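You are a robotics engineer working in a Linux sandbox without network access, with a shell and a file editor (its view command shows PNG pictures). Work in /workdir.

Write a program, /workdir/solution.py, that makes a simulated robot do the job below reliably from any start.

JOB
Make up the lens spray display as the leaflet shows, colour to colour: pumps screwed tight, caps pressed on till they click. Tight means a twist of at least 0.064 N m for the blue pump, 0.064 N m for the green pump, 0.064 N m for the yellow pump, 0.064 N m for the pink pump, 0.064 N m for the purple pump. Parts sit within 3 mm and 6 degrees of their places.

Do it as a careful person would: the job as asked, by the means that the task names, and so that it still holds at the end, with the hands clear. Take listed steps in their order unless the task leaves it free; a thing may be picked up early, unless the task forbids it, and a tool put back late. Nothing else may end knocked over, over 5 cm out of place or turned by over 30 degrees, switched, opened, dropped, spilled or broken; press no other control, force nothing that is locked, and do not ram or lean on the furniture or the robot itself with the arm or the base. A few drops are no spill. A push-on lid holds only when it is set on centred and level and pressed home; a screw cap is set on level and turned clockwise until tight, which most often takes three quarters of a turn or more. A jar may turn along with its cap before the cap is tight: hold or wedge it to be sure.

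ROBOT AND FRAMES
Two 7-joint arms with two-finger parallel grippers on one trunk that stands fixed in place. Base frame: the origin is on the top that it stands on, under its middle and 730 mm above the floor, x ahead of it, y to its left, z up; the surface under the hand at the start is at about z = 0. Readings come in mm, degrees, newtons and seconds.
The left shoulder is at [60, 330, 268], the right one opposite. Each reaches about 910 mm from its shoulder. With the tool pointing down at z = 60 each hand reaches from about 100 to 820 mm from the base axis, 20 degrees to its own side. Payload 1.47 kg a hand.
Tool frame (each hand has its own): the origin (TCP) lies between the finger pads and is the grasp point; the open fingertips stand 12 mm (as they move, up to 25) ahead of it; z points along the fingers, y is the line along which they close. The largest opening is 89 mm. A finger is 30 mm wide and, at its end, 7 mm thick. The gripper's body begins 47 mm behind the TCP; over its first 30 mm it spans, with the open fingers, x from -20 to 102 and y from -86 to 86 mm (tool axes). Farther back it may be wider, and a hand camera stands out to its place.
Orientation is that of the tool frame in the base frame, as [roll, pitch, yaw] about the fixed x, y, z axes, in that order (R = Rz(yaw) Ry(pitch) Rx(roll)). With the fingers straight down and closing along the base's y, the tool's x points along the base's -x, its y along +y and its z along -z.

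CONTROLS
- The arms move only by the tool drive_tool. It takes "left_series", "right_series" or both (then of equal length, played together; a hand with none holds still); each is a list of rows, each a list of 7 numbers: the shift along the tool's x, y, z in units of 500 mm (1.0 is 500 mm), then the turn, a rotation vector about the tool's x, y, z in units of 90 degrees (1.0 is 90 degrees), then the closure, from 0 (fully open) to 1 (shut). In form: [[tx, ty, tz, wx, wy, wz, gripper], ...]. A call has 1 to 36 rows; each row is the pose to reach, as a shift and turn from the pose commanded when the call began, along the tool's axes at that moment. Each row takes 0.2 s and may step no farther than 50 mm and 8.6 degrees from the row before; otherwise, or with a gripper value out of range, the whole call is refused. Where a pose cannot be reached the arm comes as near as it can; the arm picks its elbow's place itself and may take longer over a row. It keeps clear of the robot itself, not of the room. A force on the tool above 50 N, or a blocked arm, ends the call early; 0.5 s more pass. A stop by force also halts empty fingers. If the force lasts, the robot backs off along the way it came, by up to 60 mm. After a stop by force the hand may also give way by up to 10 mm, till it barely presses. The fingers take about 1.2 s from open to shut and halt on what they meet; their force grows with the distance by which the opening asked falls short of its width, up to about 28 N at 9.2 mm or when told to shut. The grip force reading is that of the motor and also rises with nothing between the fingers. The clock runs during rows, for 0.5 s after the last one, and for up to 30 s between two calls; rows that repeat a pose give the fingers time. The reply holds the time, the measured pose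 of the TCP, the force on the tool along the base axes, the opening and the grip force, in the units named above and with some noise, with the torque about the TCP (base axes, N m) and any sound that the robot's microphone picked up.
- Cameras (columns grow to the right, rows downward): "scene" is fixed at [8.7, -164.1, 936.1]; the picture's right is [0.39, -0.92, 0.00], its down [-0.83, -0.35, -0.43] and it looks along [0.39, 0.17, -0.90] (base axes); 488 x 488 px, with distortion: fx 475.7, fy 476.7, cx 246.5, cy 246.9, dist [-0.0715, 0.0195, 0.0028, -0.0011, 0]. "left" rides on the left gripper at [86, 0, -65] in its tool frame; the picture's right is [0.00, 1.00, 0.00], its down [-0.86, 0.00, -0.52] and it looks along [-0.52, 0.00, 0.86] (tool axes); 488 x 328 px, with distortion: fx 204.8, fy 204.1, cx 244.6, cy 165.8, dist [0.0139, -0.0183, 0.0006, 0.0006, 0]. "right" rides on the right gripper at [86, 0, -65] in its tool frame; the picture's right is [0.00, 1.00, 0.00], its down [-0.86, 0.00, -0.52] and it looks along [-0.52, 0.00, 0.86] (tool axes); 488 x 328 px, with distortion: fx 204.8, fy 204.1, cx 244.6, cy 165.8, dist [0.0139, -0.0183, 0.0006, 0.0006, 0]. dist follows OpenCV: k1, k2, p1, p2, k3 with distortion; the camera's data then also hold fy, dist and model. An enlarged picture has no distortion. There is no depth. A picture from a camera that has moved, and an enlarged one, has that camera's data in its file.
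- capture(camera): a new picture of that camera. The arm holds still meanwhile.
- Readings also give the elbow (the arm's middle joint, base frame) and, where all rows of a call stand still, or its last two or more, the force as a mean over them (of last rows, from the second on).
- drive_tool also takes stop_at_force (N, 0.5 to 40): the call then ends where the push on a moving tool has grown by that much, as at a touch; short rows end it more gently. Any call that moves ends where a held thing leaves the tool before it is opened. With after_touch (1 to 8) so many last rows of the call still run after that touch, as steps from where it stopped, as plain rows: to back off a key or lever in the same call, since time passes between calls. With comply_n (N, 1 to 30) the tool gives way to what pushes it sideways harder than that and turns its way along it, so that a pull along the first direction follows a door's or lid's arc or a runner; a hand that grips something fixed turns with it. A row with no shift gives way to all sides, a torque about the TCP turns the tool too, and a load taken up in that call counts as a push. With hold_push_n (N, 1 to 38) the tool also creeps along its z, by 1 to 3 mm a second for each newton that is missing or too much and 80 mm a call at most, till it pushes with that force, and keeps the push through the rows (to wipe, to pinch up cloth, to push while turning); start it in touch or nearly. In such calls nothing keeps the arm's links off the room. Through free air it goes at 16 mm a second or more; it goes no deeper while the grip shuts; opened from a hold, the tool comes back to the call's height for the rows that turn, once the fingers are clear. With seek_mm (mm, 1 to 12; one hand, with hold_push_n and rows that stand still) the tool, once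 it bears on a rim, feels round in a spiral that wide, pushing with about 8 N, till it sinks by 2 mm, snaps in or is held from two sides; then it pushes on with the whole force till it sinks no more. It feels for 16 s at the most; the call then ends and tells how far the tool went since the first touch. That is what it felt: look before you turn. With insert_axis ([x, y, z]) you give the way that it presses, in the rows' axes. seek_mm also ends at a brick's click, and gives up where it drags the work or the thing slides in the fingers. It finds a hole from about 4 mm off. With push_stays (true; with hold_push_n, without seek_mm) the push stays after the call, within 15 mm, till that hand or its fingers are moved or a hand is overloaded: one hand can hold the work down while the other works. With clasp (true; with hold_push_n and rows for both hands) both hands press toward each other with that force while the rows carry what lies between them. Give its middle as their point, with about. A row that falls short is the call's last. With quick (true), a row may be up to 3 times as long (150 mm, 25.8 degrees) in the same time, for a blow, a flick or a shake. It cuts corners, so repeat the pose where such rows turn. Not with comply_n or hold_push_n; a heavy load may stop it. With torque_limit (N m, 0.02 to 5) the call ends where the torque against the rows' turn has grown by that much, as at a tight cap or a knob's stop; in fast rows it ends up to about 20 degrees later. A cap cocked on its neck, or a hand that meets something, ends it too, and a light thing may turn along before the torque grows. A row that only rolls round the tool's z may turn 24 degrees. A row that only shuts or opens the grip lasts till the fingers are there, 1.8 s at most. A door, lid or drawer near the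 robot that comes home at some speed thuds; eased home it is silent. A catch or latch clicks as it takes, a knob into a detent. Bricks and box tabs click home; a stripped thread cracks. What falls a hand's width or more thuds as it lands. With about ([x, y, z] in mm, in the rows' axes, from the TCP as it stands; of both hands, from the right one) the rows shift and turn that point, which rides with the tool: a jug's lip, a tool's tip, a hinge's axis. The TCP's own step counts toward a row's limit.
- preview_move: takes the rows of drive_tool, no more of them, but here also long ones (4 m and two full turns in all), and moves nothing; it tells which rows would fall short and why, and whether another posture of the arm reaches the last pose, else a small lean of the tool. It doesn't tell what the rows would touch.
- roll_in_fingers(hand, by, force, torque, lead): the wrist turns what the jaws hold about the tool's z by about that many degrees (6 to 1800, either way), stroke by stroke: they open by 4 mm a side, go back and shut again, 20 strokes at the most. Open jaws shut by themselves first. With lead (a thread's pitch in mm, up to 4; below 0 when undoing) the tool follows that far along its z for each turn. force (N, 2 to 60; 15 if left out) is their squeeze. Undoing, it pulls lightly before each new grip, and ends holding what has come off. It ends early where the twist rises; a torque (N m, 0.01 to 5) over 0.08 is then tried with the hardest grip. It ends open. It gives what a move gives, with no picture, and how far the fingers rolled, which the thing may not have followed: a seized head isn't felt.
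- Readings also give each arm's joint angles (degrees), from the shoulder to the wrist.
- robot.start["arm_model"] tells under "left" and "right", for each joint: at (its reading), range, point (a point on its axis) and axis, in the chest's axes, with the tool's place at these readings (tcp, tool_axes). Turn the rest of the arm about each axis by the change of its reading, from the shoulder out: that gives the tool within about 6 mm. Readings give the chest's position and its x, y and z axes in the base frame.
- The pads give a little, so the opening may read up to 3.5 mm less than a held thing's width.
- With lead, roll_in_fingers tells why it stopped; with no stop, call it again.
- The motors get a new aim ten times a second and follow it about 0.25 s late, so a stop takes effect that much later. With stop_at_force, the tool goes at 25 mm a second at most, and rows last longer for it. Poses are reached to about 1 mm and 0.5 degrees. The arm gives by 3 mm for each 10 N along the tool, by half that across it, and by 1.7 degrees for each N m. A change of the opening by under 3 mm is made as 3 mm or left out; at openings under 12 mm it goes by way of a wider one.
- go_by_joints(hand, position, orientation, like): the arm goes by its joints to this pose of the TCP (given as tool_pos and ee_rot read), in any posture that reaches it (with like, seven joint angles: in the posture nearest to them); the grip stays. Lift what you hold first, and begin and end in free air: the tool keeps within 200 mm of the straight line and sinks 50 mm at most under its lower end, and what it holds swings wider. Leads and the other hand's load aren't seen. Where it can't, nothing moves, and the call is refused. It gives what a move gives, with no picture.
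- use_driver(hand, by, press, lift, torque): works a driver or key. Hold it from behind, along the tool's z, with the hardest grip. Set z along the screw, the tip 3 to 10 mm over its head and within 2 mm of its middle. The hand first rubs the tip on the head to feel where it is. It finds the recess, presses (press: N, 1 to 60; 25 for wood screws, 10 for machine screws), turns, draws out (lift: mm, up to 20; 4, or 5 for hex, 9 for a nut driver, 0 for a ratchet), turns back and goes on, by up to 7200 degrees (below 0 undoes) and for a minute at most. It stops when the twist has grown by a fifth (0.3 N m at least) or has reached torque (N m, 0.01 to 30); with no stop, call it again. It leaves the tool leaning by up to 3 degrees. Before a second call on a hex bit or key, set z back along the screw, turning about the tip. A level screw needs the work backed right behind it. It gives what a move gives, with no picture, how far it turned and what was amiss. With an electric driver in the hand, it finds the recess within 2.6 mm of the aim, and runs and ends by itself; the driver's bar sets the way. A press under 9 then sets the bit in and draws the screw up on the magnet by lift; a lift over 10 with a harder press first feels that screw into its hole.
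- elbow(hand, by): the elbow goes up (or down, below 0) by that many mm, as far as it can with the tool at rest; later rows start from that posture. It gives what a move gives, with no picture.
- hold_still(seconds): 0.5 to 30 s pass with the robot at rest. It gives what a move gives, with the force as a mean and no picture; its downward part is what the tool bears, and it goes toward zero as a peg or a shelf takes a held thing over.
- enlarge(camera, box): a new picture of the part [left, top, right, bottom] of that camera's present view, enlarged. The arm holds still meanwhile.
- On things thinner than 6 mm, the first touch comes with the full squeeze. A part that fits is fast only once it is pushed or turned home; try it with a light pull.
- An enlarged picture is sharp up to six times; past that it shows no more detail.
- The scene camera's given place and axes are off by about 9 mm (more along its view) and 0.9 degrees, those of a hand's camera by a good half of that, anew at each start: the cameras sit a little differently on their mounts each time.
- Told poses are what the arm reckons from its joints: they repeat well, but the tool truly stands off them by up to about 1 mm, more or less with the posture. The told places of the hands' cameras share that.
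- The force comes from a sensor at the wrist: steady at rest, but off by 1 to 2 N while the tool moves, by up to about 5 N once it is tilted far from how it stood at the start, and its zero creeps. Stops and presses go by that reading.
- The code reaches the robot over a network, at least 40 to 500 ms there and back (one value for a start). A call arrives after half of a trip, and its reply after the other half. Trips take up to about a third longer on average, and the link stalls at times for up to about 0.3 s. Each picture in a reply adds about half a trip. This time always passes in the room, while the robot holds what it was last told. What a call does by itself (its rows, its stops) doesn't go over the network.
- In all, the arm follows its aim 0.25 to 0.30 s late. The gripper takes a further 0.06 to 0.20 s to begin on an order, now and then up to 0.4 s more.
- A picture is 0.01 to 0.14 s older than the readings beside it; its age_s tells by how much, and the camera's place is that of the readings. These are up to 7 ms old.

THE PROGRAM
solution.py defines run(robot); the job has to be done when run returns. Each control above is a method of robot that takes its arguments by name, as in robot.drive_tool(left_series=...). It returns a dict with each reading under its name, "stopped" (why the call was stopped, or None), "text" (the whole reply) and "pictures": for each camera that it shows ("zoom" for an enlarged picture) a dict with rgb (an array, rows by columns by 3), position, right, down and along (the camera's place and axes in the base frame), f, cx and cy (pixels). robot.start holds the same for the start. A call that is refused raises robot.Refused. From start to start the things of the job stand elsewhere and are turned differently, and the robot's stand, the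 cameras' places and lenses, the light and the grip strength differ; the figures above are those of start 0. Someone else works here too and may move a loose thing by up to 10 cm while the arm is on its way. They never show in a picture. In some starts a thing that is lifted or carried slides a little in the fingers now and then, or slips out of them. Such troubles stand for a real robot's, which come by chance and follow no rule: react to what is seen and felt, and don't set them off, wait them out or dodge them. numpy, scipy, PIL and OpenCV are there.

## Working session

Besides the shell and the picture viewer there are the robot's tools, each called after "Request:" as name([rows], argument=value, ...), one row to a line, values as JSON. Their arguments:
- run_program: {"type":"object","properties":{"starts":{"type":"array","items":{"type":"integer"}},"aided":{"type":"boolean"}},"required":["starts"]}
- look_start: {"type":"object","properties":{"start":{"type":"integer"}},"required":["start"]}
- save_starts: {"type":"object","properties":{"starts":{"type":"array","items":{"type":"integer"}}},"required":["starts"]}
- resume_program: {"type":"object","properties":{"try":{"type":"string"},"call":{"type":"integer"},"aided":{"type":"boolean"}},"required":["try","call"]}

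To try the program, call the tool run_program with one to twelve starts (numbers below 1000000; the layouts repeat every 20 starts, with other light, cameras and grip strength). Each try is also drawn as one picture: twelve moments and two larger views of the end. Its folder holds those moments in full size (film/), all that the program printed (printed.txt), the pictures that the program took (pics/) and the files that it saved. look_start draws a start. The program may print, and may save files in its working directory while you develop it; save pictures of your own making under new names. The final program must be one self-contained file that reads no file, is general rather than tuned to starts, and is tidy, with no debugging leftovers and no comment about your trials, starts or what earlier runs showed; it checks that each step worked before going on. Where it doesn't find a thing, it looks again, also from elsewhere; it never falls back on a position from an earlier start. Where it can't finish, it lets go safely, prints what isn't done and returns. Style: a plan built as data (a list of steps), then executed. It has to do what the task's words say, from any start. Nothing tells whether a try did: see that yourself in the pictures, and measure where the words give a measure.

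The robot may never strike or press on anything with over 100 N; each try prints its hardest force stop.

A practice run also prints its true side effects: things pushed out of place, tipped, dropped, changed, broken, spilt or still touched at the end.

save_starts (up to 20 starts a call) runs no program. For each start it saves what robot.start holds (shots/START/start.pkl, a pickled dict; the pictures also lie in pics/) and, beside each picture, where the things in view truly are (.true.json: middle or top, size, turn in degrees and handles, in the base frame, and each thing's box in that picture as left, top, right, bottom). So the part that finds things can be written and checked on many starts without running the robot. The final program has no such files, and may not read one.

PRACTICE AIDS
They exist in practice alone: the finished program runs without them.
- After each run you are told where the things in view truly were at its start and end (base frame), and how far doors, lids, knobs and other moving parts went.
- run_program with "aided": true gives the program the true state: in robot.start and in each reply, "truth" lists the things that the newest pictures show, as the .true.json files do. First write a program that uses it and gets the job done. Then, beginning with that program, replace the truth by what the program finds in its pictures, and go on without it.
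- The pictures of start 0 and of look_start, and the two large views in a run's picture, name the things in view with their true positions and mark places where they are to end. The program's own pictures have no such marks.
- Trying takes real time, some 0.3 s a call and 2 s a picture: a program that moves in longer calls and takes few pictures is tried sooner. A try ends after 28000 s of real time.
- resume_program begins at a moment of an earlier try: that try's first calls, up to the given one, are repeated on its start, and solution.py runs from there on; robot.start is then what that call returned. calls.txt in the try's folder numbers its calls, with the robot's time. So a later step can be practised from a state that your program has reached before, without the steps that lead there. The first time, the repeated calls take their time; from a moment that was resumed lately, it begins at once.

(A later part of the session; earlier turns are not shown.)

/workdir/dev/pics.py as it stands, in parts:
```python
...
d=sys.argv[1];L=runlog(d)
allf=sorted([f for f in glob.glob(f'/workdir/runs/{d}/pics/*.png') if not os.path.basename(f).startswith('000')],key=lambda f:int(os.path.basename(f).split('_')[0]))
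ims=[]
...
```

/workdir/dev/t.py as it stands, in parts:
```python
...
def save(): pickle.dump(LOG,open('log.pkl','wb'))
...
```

View /tmp/m.png

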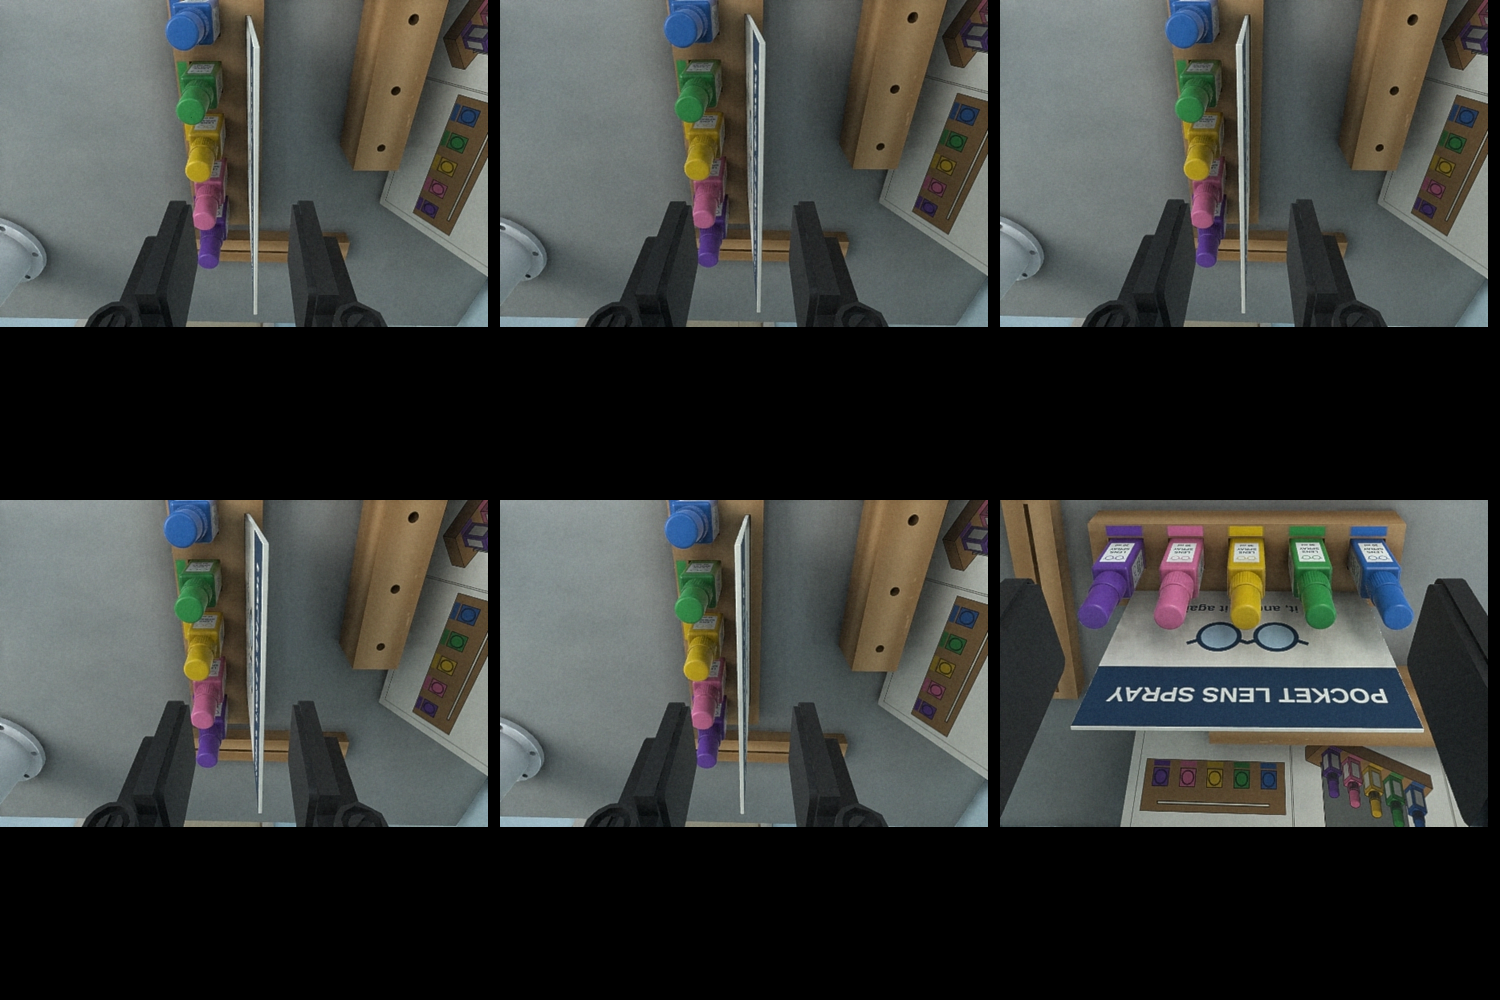

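```bash
cd /workdir; cat > dev/seq.py <<'E'
"""usage: seq.py runprefix : searches after the survey, and grips per run"""
import sys,glob,re
for d in sorted(glob.glob(f'/workdir/runs/{sys.argv[1]}*')):
    L=[l.split() for l in open(d+'/calls.txt') if l[0].isdigit()]
    s=''.join({'capture':'c','enlarge':'e','drive_tool':'d','go_by_joints':'g'}.get(l[3],'?') for l in L)
    t=[(m.start(),float(L[m.start()][1])) for m in re.finditer('cee',s)][8:]
    print(d.split('/')[-1],len(L),'lookouts after the survey:',[(L[i][0],int(x)) for i,x in t])
    if len(sys.argv)>2: print(s)
E
python3 dev/seq.py 051; head -3 runs/051_start640015/calls.txt; cat src/h_handling.py
```

```text
051_start640001 546 lookouts after the survey: [('182', 371), ('186', 374), ('190', 383), ('194', 392), ('199', 404), ('203', 415), ('207', 421)]
051_start640002 480 lookouts after the survey: []
051_start640003 549 lookouts after the survey: [('226', 412), ('230', 414)]
051_start640005 473 lookouts after the survey: []
051_start640006 521 lookouts after the survey: [('394', 804), ('398', 808)]
051_start640007 482 lookouts after the survey: []
051_start640008 512 lookouts after the survey: []
051_start640011 603 lookouts after the survey: [('103', 188), ('107', 191), ('564', 1029), ('568', 1031)]
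051_start640012 523 lookouts after the survey: []
051_start640013 456 lookouts after the survey: []
051_start640015 489 lookouts after the survey: []
051_start640016 506 lookouts after the survey: []
1 1.1 s drive_tool
2 7.0 s go_by_joints
3 9.2 s go_by_joints


# ---------------------------------------------------------------- taking and putting down

def take(bench, way, thing, *onward):
    """Goes over a thing, looks where it is now, and shuts the fingers on it."""
    hand, planned = way.hand, thing.pose @ way.grasp
    hand.grip(best_opening(bench, hand, thing, planned))
    try:
        bench.travel(hand, reaching(bench, hand, thing, planned, *onward))
    except Trouble:
        thing.failed += (planned,)
        raise
    views = (bench.look_with_both if is_lying_pump(thing) else bench.look)(hand, apply(thing.pose, thing.corners))
    bench.refind(thing, views)
    bench.watch(views, thing)
    tool = thing.pose @ way.grasp
    if thing.lost or differ(planned, tool, 10, 10):
        raise Trouble(f"the {thing} is not where it was")
    if bench.space(hand, hand.width, thing).hand_gap([tool])[0] < 0.5:
        raise Trouble(f"there is less room round the {thing} than it seemed")
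    if hand.line(*down_to(tool), stop_at_force=5)["stopped"]:
        if differ(hand.pose, tool, 3, 2):
            thing.failed, thing.lost = (*thing.failed, tool), True
            raise Trouble(f"the hand did not get down to the {thing}")
        hand.rise(1.5)
    error, opening = inverse(tool) @ hand.pose, hand.width
    hand.grip(0)
    if not fills(thing, hand):
        thing.failed, thing.lost = (*thing.failed, tool), True
        hand.grip(opening)
        raise Trouble(f"the fingers did not shut on the {thing} as they should")
    hand.load, hand.grasp = thing, way.grasp @ shift(error[0, 3], 0, error[2, 3])


def fills(thing, hand):
    """Whether the fingers stand as they do when they hold this thing."""
    width = GRIPS[thing.kind].width
    return max(1.2, width - 4) < hand.width < width + 2.5


def lift(bench, way, thing):
    take(bench, way, thing)
    for rider in bench.riders(thing):
        rider.base = None
    expect_free(way.hand.line(down_to(way.hand.pose)[0]))
    check_load(way.hand)


def bring(bench, hand, goals):
    """Carries the load to where it hangs over the best of the goals, and gives that goal."""
    part = hand.load
    way = best_way(bench, part, goals, AMPLE_GAP) or best_way(bench, part, goals, LEAST_GAP)
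    if way is None:
        raise Trouble(f"the {part} cannot be put there as it is held")
    bench.travel(hand, reaching(bench, hand, part, way.goal @ hand.grasp))
    return way.goal


def check_load(hand):
    if not fills(hand.load, hand):
        raise Trouble(f"the {hand.load} has left the fingers")


def note_slide(bench, hand):
    """Looks from two sides how the load sits in the fingers by now."""
    views = bench.look_with_both(hand, apply(hand.load_pose, hand.load.corners))
    hand.grasp = match_in_hand(views[1::2], hand.load, hand.pose, hand.grasp, bench.solids())


def let_go(bench, hand, pose):
    """Opens the fingers on a load that has come to rest at a pose, and draws the hand back."""
    thing = hand.load
    hand.grip(best_opening(bench, hand, thing, hand.pose))
    bench.move(thing, pose)
    hand.load, thing.failed = None, ()
    expect_free(hand.rise(HOVER))


def put_down(bench, hand, goals):
    """Sets the load down at one of the goals, and looks how it has come to rest."""
    part, goal = hand.load, bring(bench, hand, goals)
    check_load(hand)
    bench.watch(bench.look(hand))
    end = goal @ hand.grasp
    if not hand.line(shift(z=HOVER) @ end, shift(z=15) @ end, stop_at_force=4)["stopped"]:
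        hand.line(shift(z=-12) @ end, pace=2, stop_at_force=2.5)
    if hand.height > end[2, 3] + 25:
        part.pose = None
        raise Trouble(f"the {part} met something before it was down")
    let_go(bench, hand, goal)
    bench.refind(part, bench.look(hand, apply(goal, part.corners)), SURE)


def unload(bench, hand):
    """Frees a hand: its load goes where it came from or to an open place, if need be just as it is held."""
    part = hand.load
    places = [part.pose] + [place for place in islice(resting_places(bench, part), 10) if bench.rng.random() < 0.6]
    goals = np.reshape([spins(part, place) for place in places if place is not None], (-1, 4, 4))
    if not len(goals) or best_way(bench, part, goals, LEAST_GAP) is None:
        goals = np.array([flat(x, y) @ aim(yaw) @ inverse(hand.grasp)
                          for x, y, _ in open_spots(bench, part) for yaw in range(0, 360, 90)])
        low = min(apply(goals[0], part.corners)[:, 2].min(), (goals[0] @ hand.grasp)[2, 3] - 27)
        goals = shift(z=1 - low) @ goals
    put_down(bench, hand, goals)


def lay_aside(bench, part, least_gap, onward=None):
    """Moves a part to an open place, one from which it can go on to the onward goals; tells whether it could."""
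    if not len(pick_costs(bench.solids(part), part, least_gap)[0]):
        return False
    for place in islice(resting_places(bench, part), 14):
        goals = spins(part, place)
        way = best_way(bench, part, goals, least_gap)
        if way and (onward is None or part.pose[2, 2] < -0.7 or best_way(bench, part, onward, least_gap, place)):
            lift(bench, way, part)
            put_down(bench, way.hand, goals)
            return True
    return False


def slide_holder(bench, goal):
    """Slides the pump holder over the table; tells whether a hand could."""
    holder = bench.holder
    way = best_way(bench, holder, goal[None], LEAST_GAP)
    if way is None or not len(reaching(bench, way.hand, holder, holder.pose @ way.grasp, goal @ way.grasp)):
        return False
    hand = way.hand
    take(bench, way, holder, goal @ way.grasp)
    if bench.holder_home is None:
        bench.holder_home = holder.pose
    hand.rise(2.5)
    hand.line(shift(z=2.5) @ goal @ hand.grasp, pace=5, turn_pace=1.5, stop_at_force=7)
    hand.rise(-3)
    let_go(bench, hand, flat(*hand.load_pose[:2, 3], heading(hand.load_pose[:, 0])))
    views = bench.look(hand)
    bench.refind(holder, views)
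    bench.watch(views, holder)
    return True


def make_room(bench, part, least_gap):
    """Moves the holder or a loose part that keeps the fingers from a part; tells whether it did."""
    holder = bench.holder
    picks, costs = (values[:60] for values in pick_costs(bench.solids(part, holder), part, least_gap))
    loose = [other for other in bench.parts.values() if not (other.base or other.lost)]
    carries = any(other.pose[2, 3] > HOLDER_HEIGHT - 5 for other in loose)
    if len(picks) and not carries and np.isinf(crowding(holder.solids(), part, picks, least_gap)).any():
        poses, travel = slides(bench)
        totals = travel / 12 + [(costs + crowding(holder.solids(pose), part, picks, least_gap)).min() for pose in poses]
        for k in np.argsort(totals)[:4]:
            if np.isfinite(totals[k]) and travel[k] and slide_holder(bench, poses[k]):
                return True
    loose.sort(key=lambda other: norm(other.pose[:3, 3] - part.pose[:3, 3]))
    for other in [other for other in loose if other is not part][:2]:
        if len(pick_costs(bench.solids(part, other), part, least_gap)[0]) and lay_aside(bench, other, least_gap):
            return True
    return False


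def fetch(bench, part, goals, insist):
    """Takes up a part so that it can go to one of the goals, and gives the hand. If it is hard to get at,
    that is put off, unless insist is set: then it is first laid elsewhere, or room is made."""
    for hand in bench.hands:
        if hand.load is part:
            return hand
    if part.lost:
        raise Trouble(f"the {part} is not found")
    for least_gap in (AMPLE_GAP, LEAST_GAP):
        for _ in range(3):
            if way := best_way(bench, part, goals, least_gap):
                lift(bench, way, part)
                return way.hand
            if not insist:
                raise Trouble(f"the {part} is hard to get at")
            if part is bench.card:
                break
            if not lay_aside(bench, part, least_gap, goals) and not make_room(bench, part, least_gap):
                break
    raise Trouble(f"no hand can get at the {part}")


# ---------------------------------------------------------------- fitting parts to the display

@dataclass
class Seat:
    """How high over its pocket's floor a kind of part is let go, how far it has gone in by then, and by how much
    it may stop short of that.

    A stout part that meets a rim feels round for the opening. A slender one would tip in the fingers;
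    it is raised and tried again a little to one side, the way it can slide between the pads."""
    height: float
    depth: float
    slack: float = 10.0
    feels: bool = True
    asides: tuple = (0, 0, 0)


SEATS = {"bottle": Seat(0, 20),
         "pump": Seat(BOTTLE_HEIGHT, TUBE_LENGTH, 4.5, False, (0, 4, -4)),
         "cap": Seat(SHOULDER + COLLAR_HEIGHT, PUMP_HEIGHT - COLLAR_HEIGHT)}


def seat_of(part):
    """Where a part is let go, in the block's frame."""
    return SLOT if part.kind == "card" else POCKETS[part.colour] @ shift(z=SEATS[part.kind].height)


def sight_block(bench, hand, views):
    """The block's pose as the hand that took the views has to take it, the arm's own small errors included.
    Where they show it poorly, the other hand looks too."""
    block = bench.block
    if match_in_place(views, block, bench.hiders(block))[0] < SURE:
        bench.refind(block, views + bench.look(bench.other(hand), apply(block.pose, block.corners)), 0.25)
    else:
        bench.refind(block, views)
    if block.lost:
        raise Trouble("the block is not where it was")
    return fit(views, block.edges, block.pose, (2, 2, 0.7, 0.15, 0.15, 1), (2.5, 1.5, 1), bench.hiders(block))


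def hang_over_seat(bench, hand):
    """Carries the load over its seat, wherever the block is by now; gives its goal in the block's frame."""
    for _ in range(3):
        before = bench.block.pose
        goal = inverse(before) @ bring(bench, hand, spins(hand.load, before @ seat_of(hand.load)))
        views = bench.look(hand)
        sight_block(bench, hand, views)
        bench.watch(views, bench.block)
        if not differ(before, bench.block.pose, 10, 5):
            return goal
    raise Trouble("the block does not stay in its place")


def feel_round(hand, widely):
    """Pushes lightly down and feels for an opening: in small circles, or in a spiral, which can drag the block."""
    push = {"hold_push_n": 5, "insert_axis": (-hand.pose[2, :3]).tolist()}
    if widely:
        return hand.drive(3 * [hand.pose], seek_mm=3, **push)
    ring = [shift(x, y) @ hand.pose for x, y in circle(1.25, count=8)]
    return hand.drive(2 * ring + 4 * [hand.pose], **push)


def insert(bench, hand):
    """Lowers the load into its seat till it bears; gives its pose there and what was heard."""
    part, seat = hand.load, SEATS[hand.load.kind]
    goal = hang_over_seat(bench, hand)
    for aside in seat.asides:
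        over = shift(z=seat.depth + 10) @ bench.block.pose @ goal
        above = shift(z=max(0, hand.height - (over @ hand.grasp)[2, 3])) @ over
        if hand.line(above @ hand.grasp, over @ hand.grasp, stop_at_force=4)["stopped"]:
            hand.rise(10)
        check_load(hand)
        views = bench.look(hand, np.vstack([apply(shift(z=z) @ over, part.corners) for z in (0, -25)]))
        pose = sight_block(bench, hand, views) @ goal
        end = pose @ hand.grasp
        end[:3, 3] += apply(turn(z=heading(end[:, 1]) - 90), (aside, 0, 0))
        heard = hand.line(shift(z=seat.depth + 5) @ end, shift(z=-7) @ end, pace=2.5, stop_at_force=3)["text"]

        def is_short(by):
            return hand.height > end[2, 3] + by and "snap" not in heard

        if seat.feels and is_short(seat.depth / 2):
            heard += hand.rise(end[2, 3] - 7 - hand.height, pace=2, stop_at_force=7)["text"]
        for widely in (False, True):
            if seat.feels and is_short(seat.depth / 2):
                heard += feel_round(hand, widely)["text"]
                heard += hand.rise(end[2, 3] - 7 - hand.height, pace=2.5, stop_at_force=3)["text"]
        check_load(hand)
        if not is_short(seat.slack):
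            return bench.block.pose @ goal, heard
        hand.rise(end[2, 3] + seat.depth + 12 - hand.height, pace=10)
        if part.kind == "bottle":
            note_slide(bench, hand)
    raise Trouble(f"the {part} does not go into its place")


def offset_from(bench, views, block_pose, part):
    """How well a part on the block is seen at its pose, and how much higher than that it stands."""
    pose = block_pose @ inverse(bench.block.pose) @ part.pose
    guesses = [pose @ shift(z=z) for z in np.arange(-3, 13, 1.5)]
    score, found = match(views, outline(part.kind, part.colour, pale="any"), guesses, (0.6, 0.6, 3, 1, 1, 1),
                         bench.hiders(part), 1.2)
    return score, (inverse(pose) @ found)[2, 3]


def is_seated(bench, views, block_pose, part):
    """Whether a part is seen to sit on the block where it should."""
    score, height = offset_from(bench, views, block_pose, part)
    return score > UNLIKELY and abs(height) < 6
```

```bash
cd /workdir; cat > dev/before.py <<'E'
"""usage: before.py run:call:count ... : the last pictures before these calls (untraced runs)"""
import sys,glob,os,numpy as np,cv2
from PIL import Image
rows=[]
for a in sys.argv[1:]:
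    r,c,n=a.split(':');c,n=int(c),int(n);d=glob.glob(f'/workdir/runs/{r}')[0]
    L=[l.split() for l in open(d+'/calls.txt') if l[0].isdigit()]
    shots=[int(l[0]) for l in L if l[3] in('capture','enlarge')]
    fs=sorted([f for f in glob.glob(d+'/pics/*.png') if not os.path.basename(f).startswith('000')],key=lambda f:int(os.path.basename(f).split('_')[0]))
    assert len(fs)==len(shots),(len(fs),len(shots))
    print(r,' '.join(f"{l[0]}{l[3][0]}" for l in L if c-34<=int(l[0])<=c+2))
    for s,f in [(s,f) for s,f in zip(shots,fs) if s<=c][-n:]:
        im=np.array(Image.open(f).convert('RGB').resize((400,269)));im=(255*(im/255)**.8).astype(np.uint8)
        cv2.putText(im,f'{r[-6:]} {s}',(4,18),0,.6,(255,0,0),2);rows.append(im)
while len(rows)%4: rows.append(np.zeros_like(rows[0]))
Image.fromarray(np.vstack([np.hstack(rows[i:i+4]) for i in range(0,len(rows),4)])).save('/tmp/m.png')
E
python3 dev/before.py 051_start640001:182:4 051_start640003:226:4 051_start640006:394:4 051_start640011:103:4 051_start640011:564:4
```

```text
051_start640001 148d 149d 150d 151d 152d 153d 154d 155d 156d 157d 158d 159d 160d 161d 162d 163d 164d 165d 166d 167d 168d 169g 170g 171c 172e 173c 174e 175d 176d 177d 178d 179d 180g 181g 182c 183e 184e
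051_start640003 192e 193d 194d 195d 196d 197d 198d 199d 200d 201d 202d 203d 204d 205d 206d 207d 208d 209d 210d 211d 212d 213d 214g 215c 216e 217c 218e 219d 220d 221d 222d 223d 224g 225g 226c 227e 228e
051_start640006 360d 361d 362d 363d 364d 365d 366d 367d 368g 369g 370c 371e 372d 373d 374d 375g 376c 377d 378c 379e 380d 381d 382d 383d 384d 385g 386c 387e 388d 389d 390d 391d 392d 393g 394c 395e 396e
051_start640011 69d 70d 71d 72c 73e 74d 75g 76c 77e 78d 79d 80d 81g 82c 83d 84c 85e 86d 87d 88d 89d 90d 91d 92c 93e 94d 95g 96c 97e 98d 99d 100d 101g 102g 103c 104e 105e
051_start640011 530d 531g 532c 533d 534c 535e 536d 537d 538d 539d 540d 541g 542c 543e 544d 545d 546d 547d 548d 549d 550d 551c 552d 553g 554g 555c 556e 557d 558d 559d 560d 561d 562g 563g 564c 565e 566e
```

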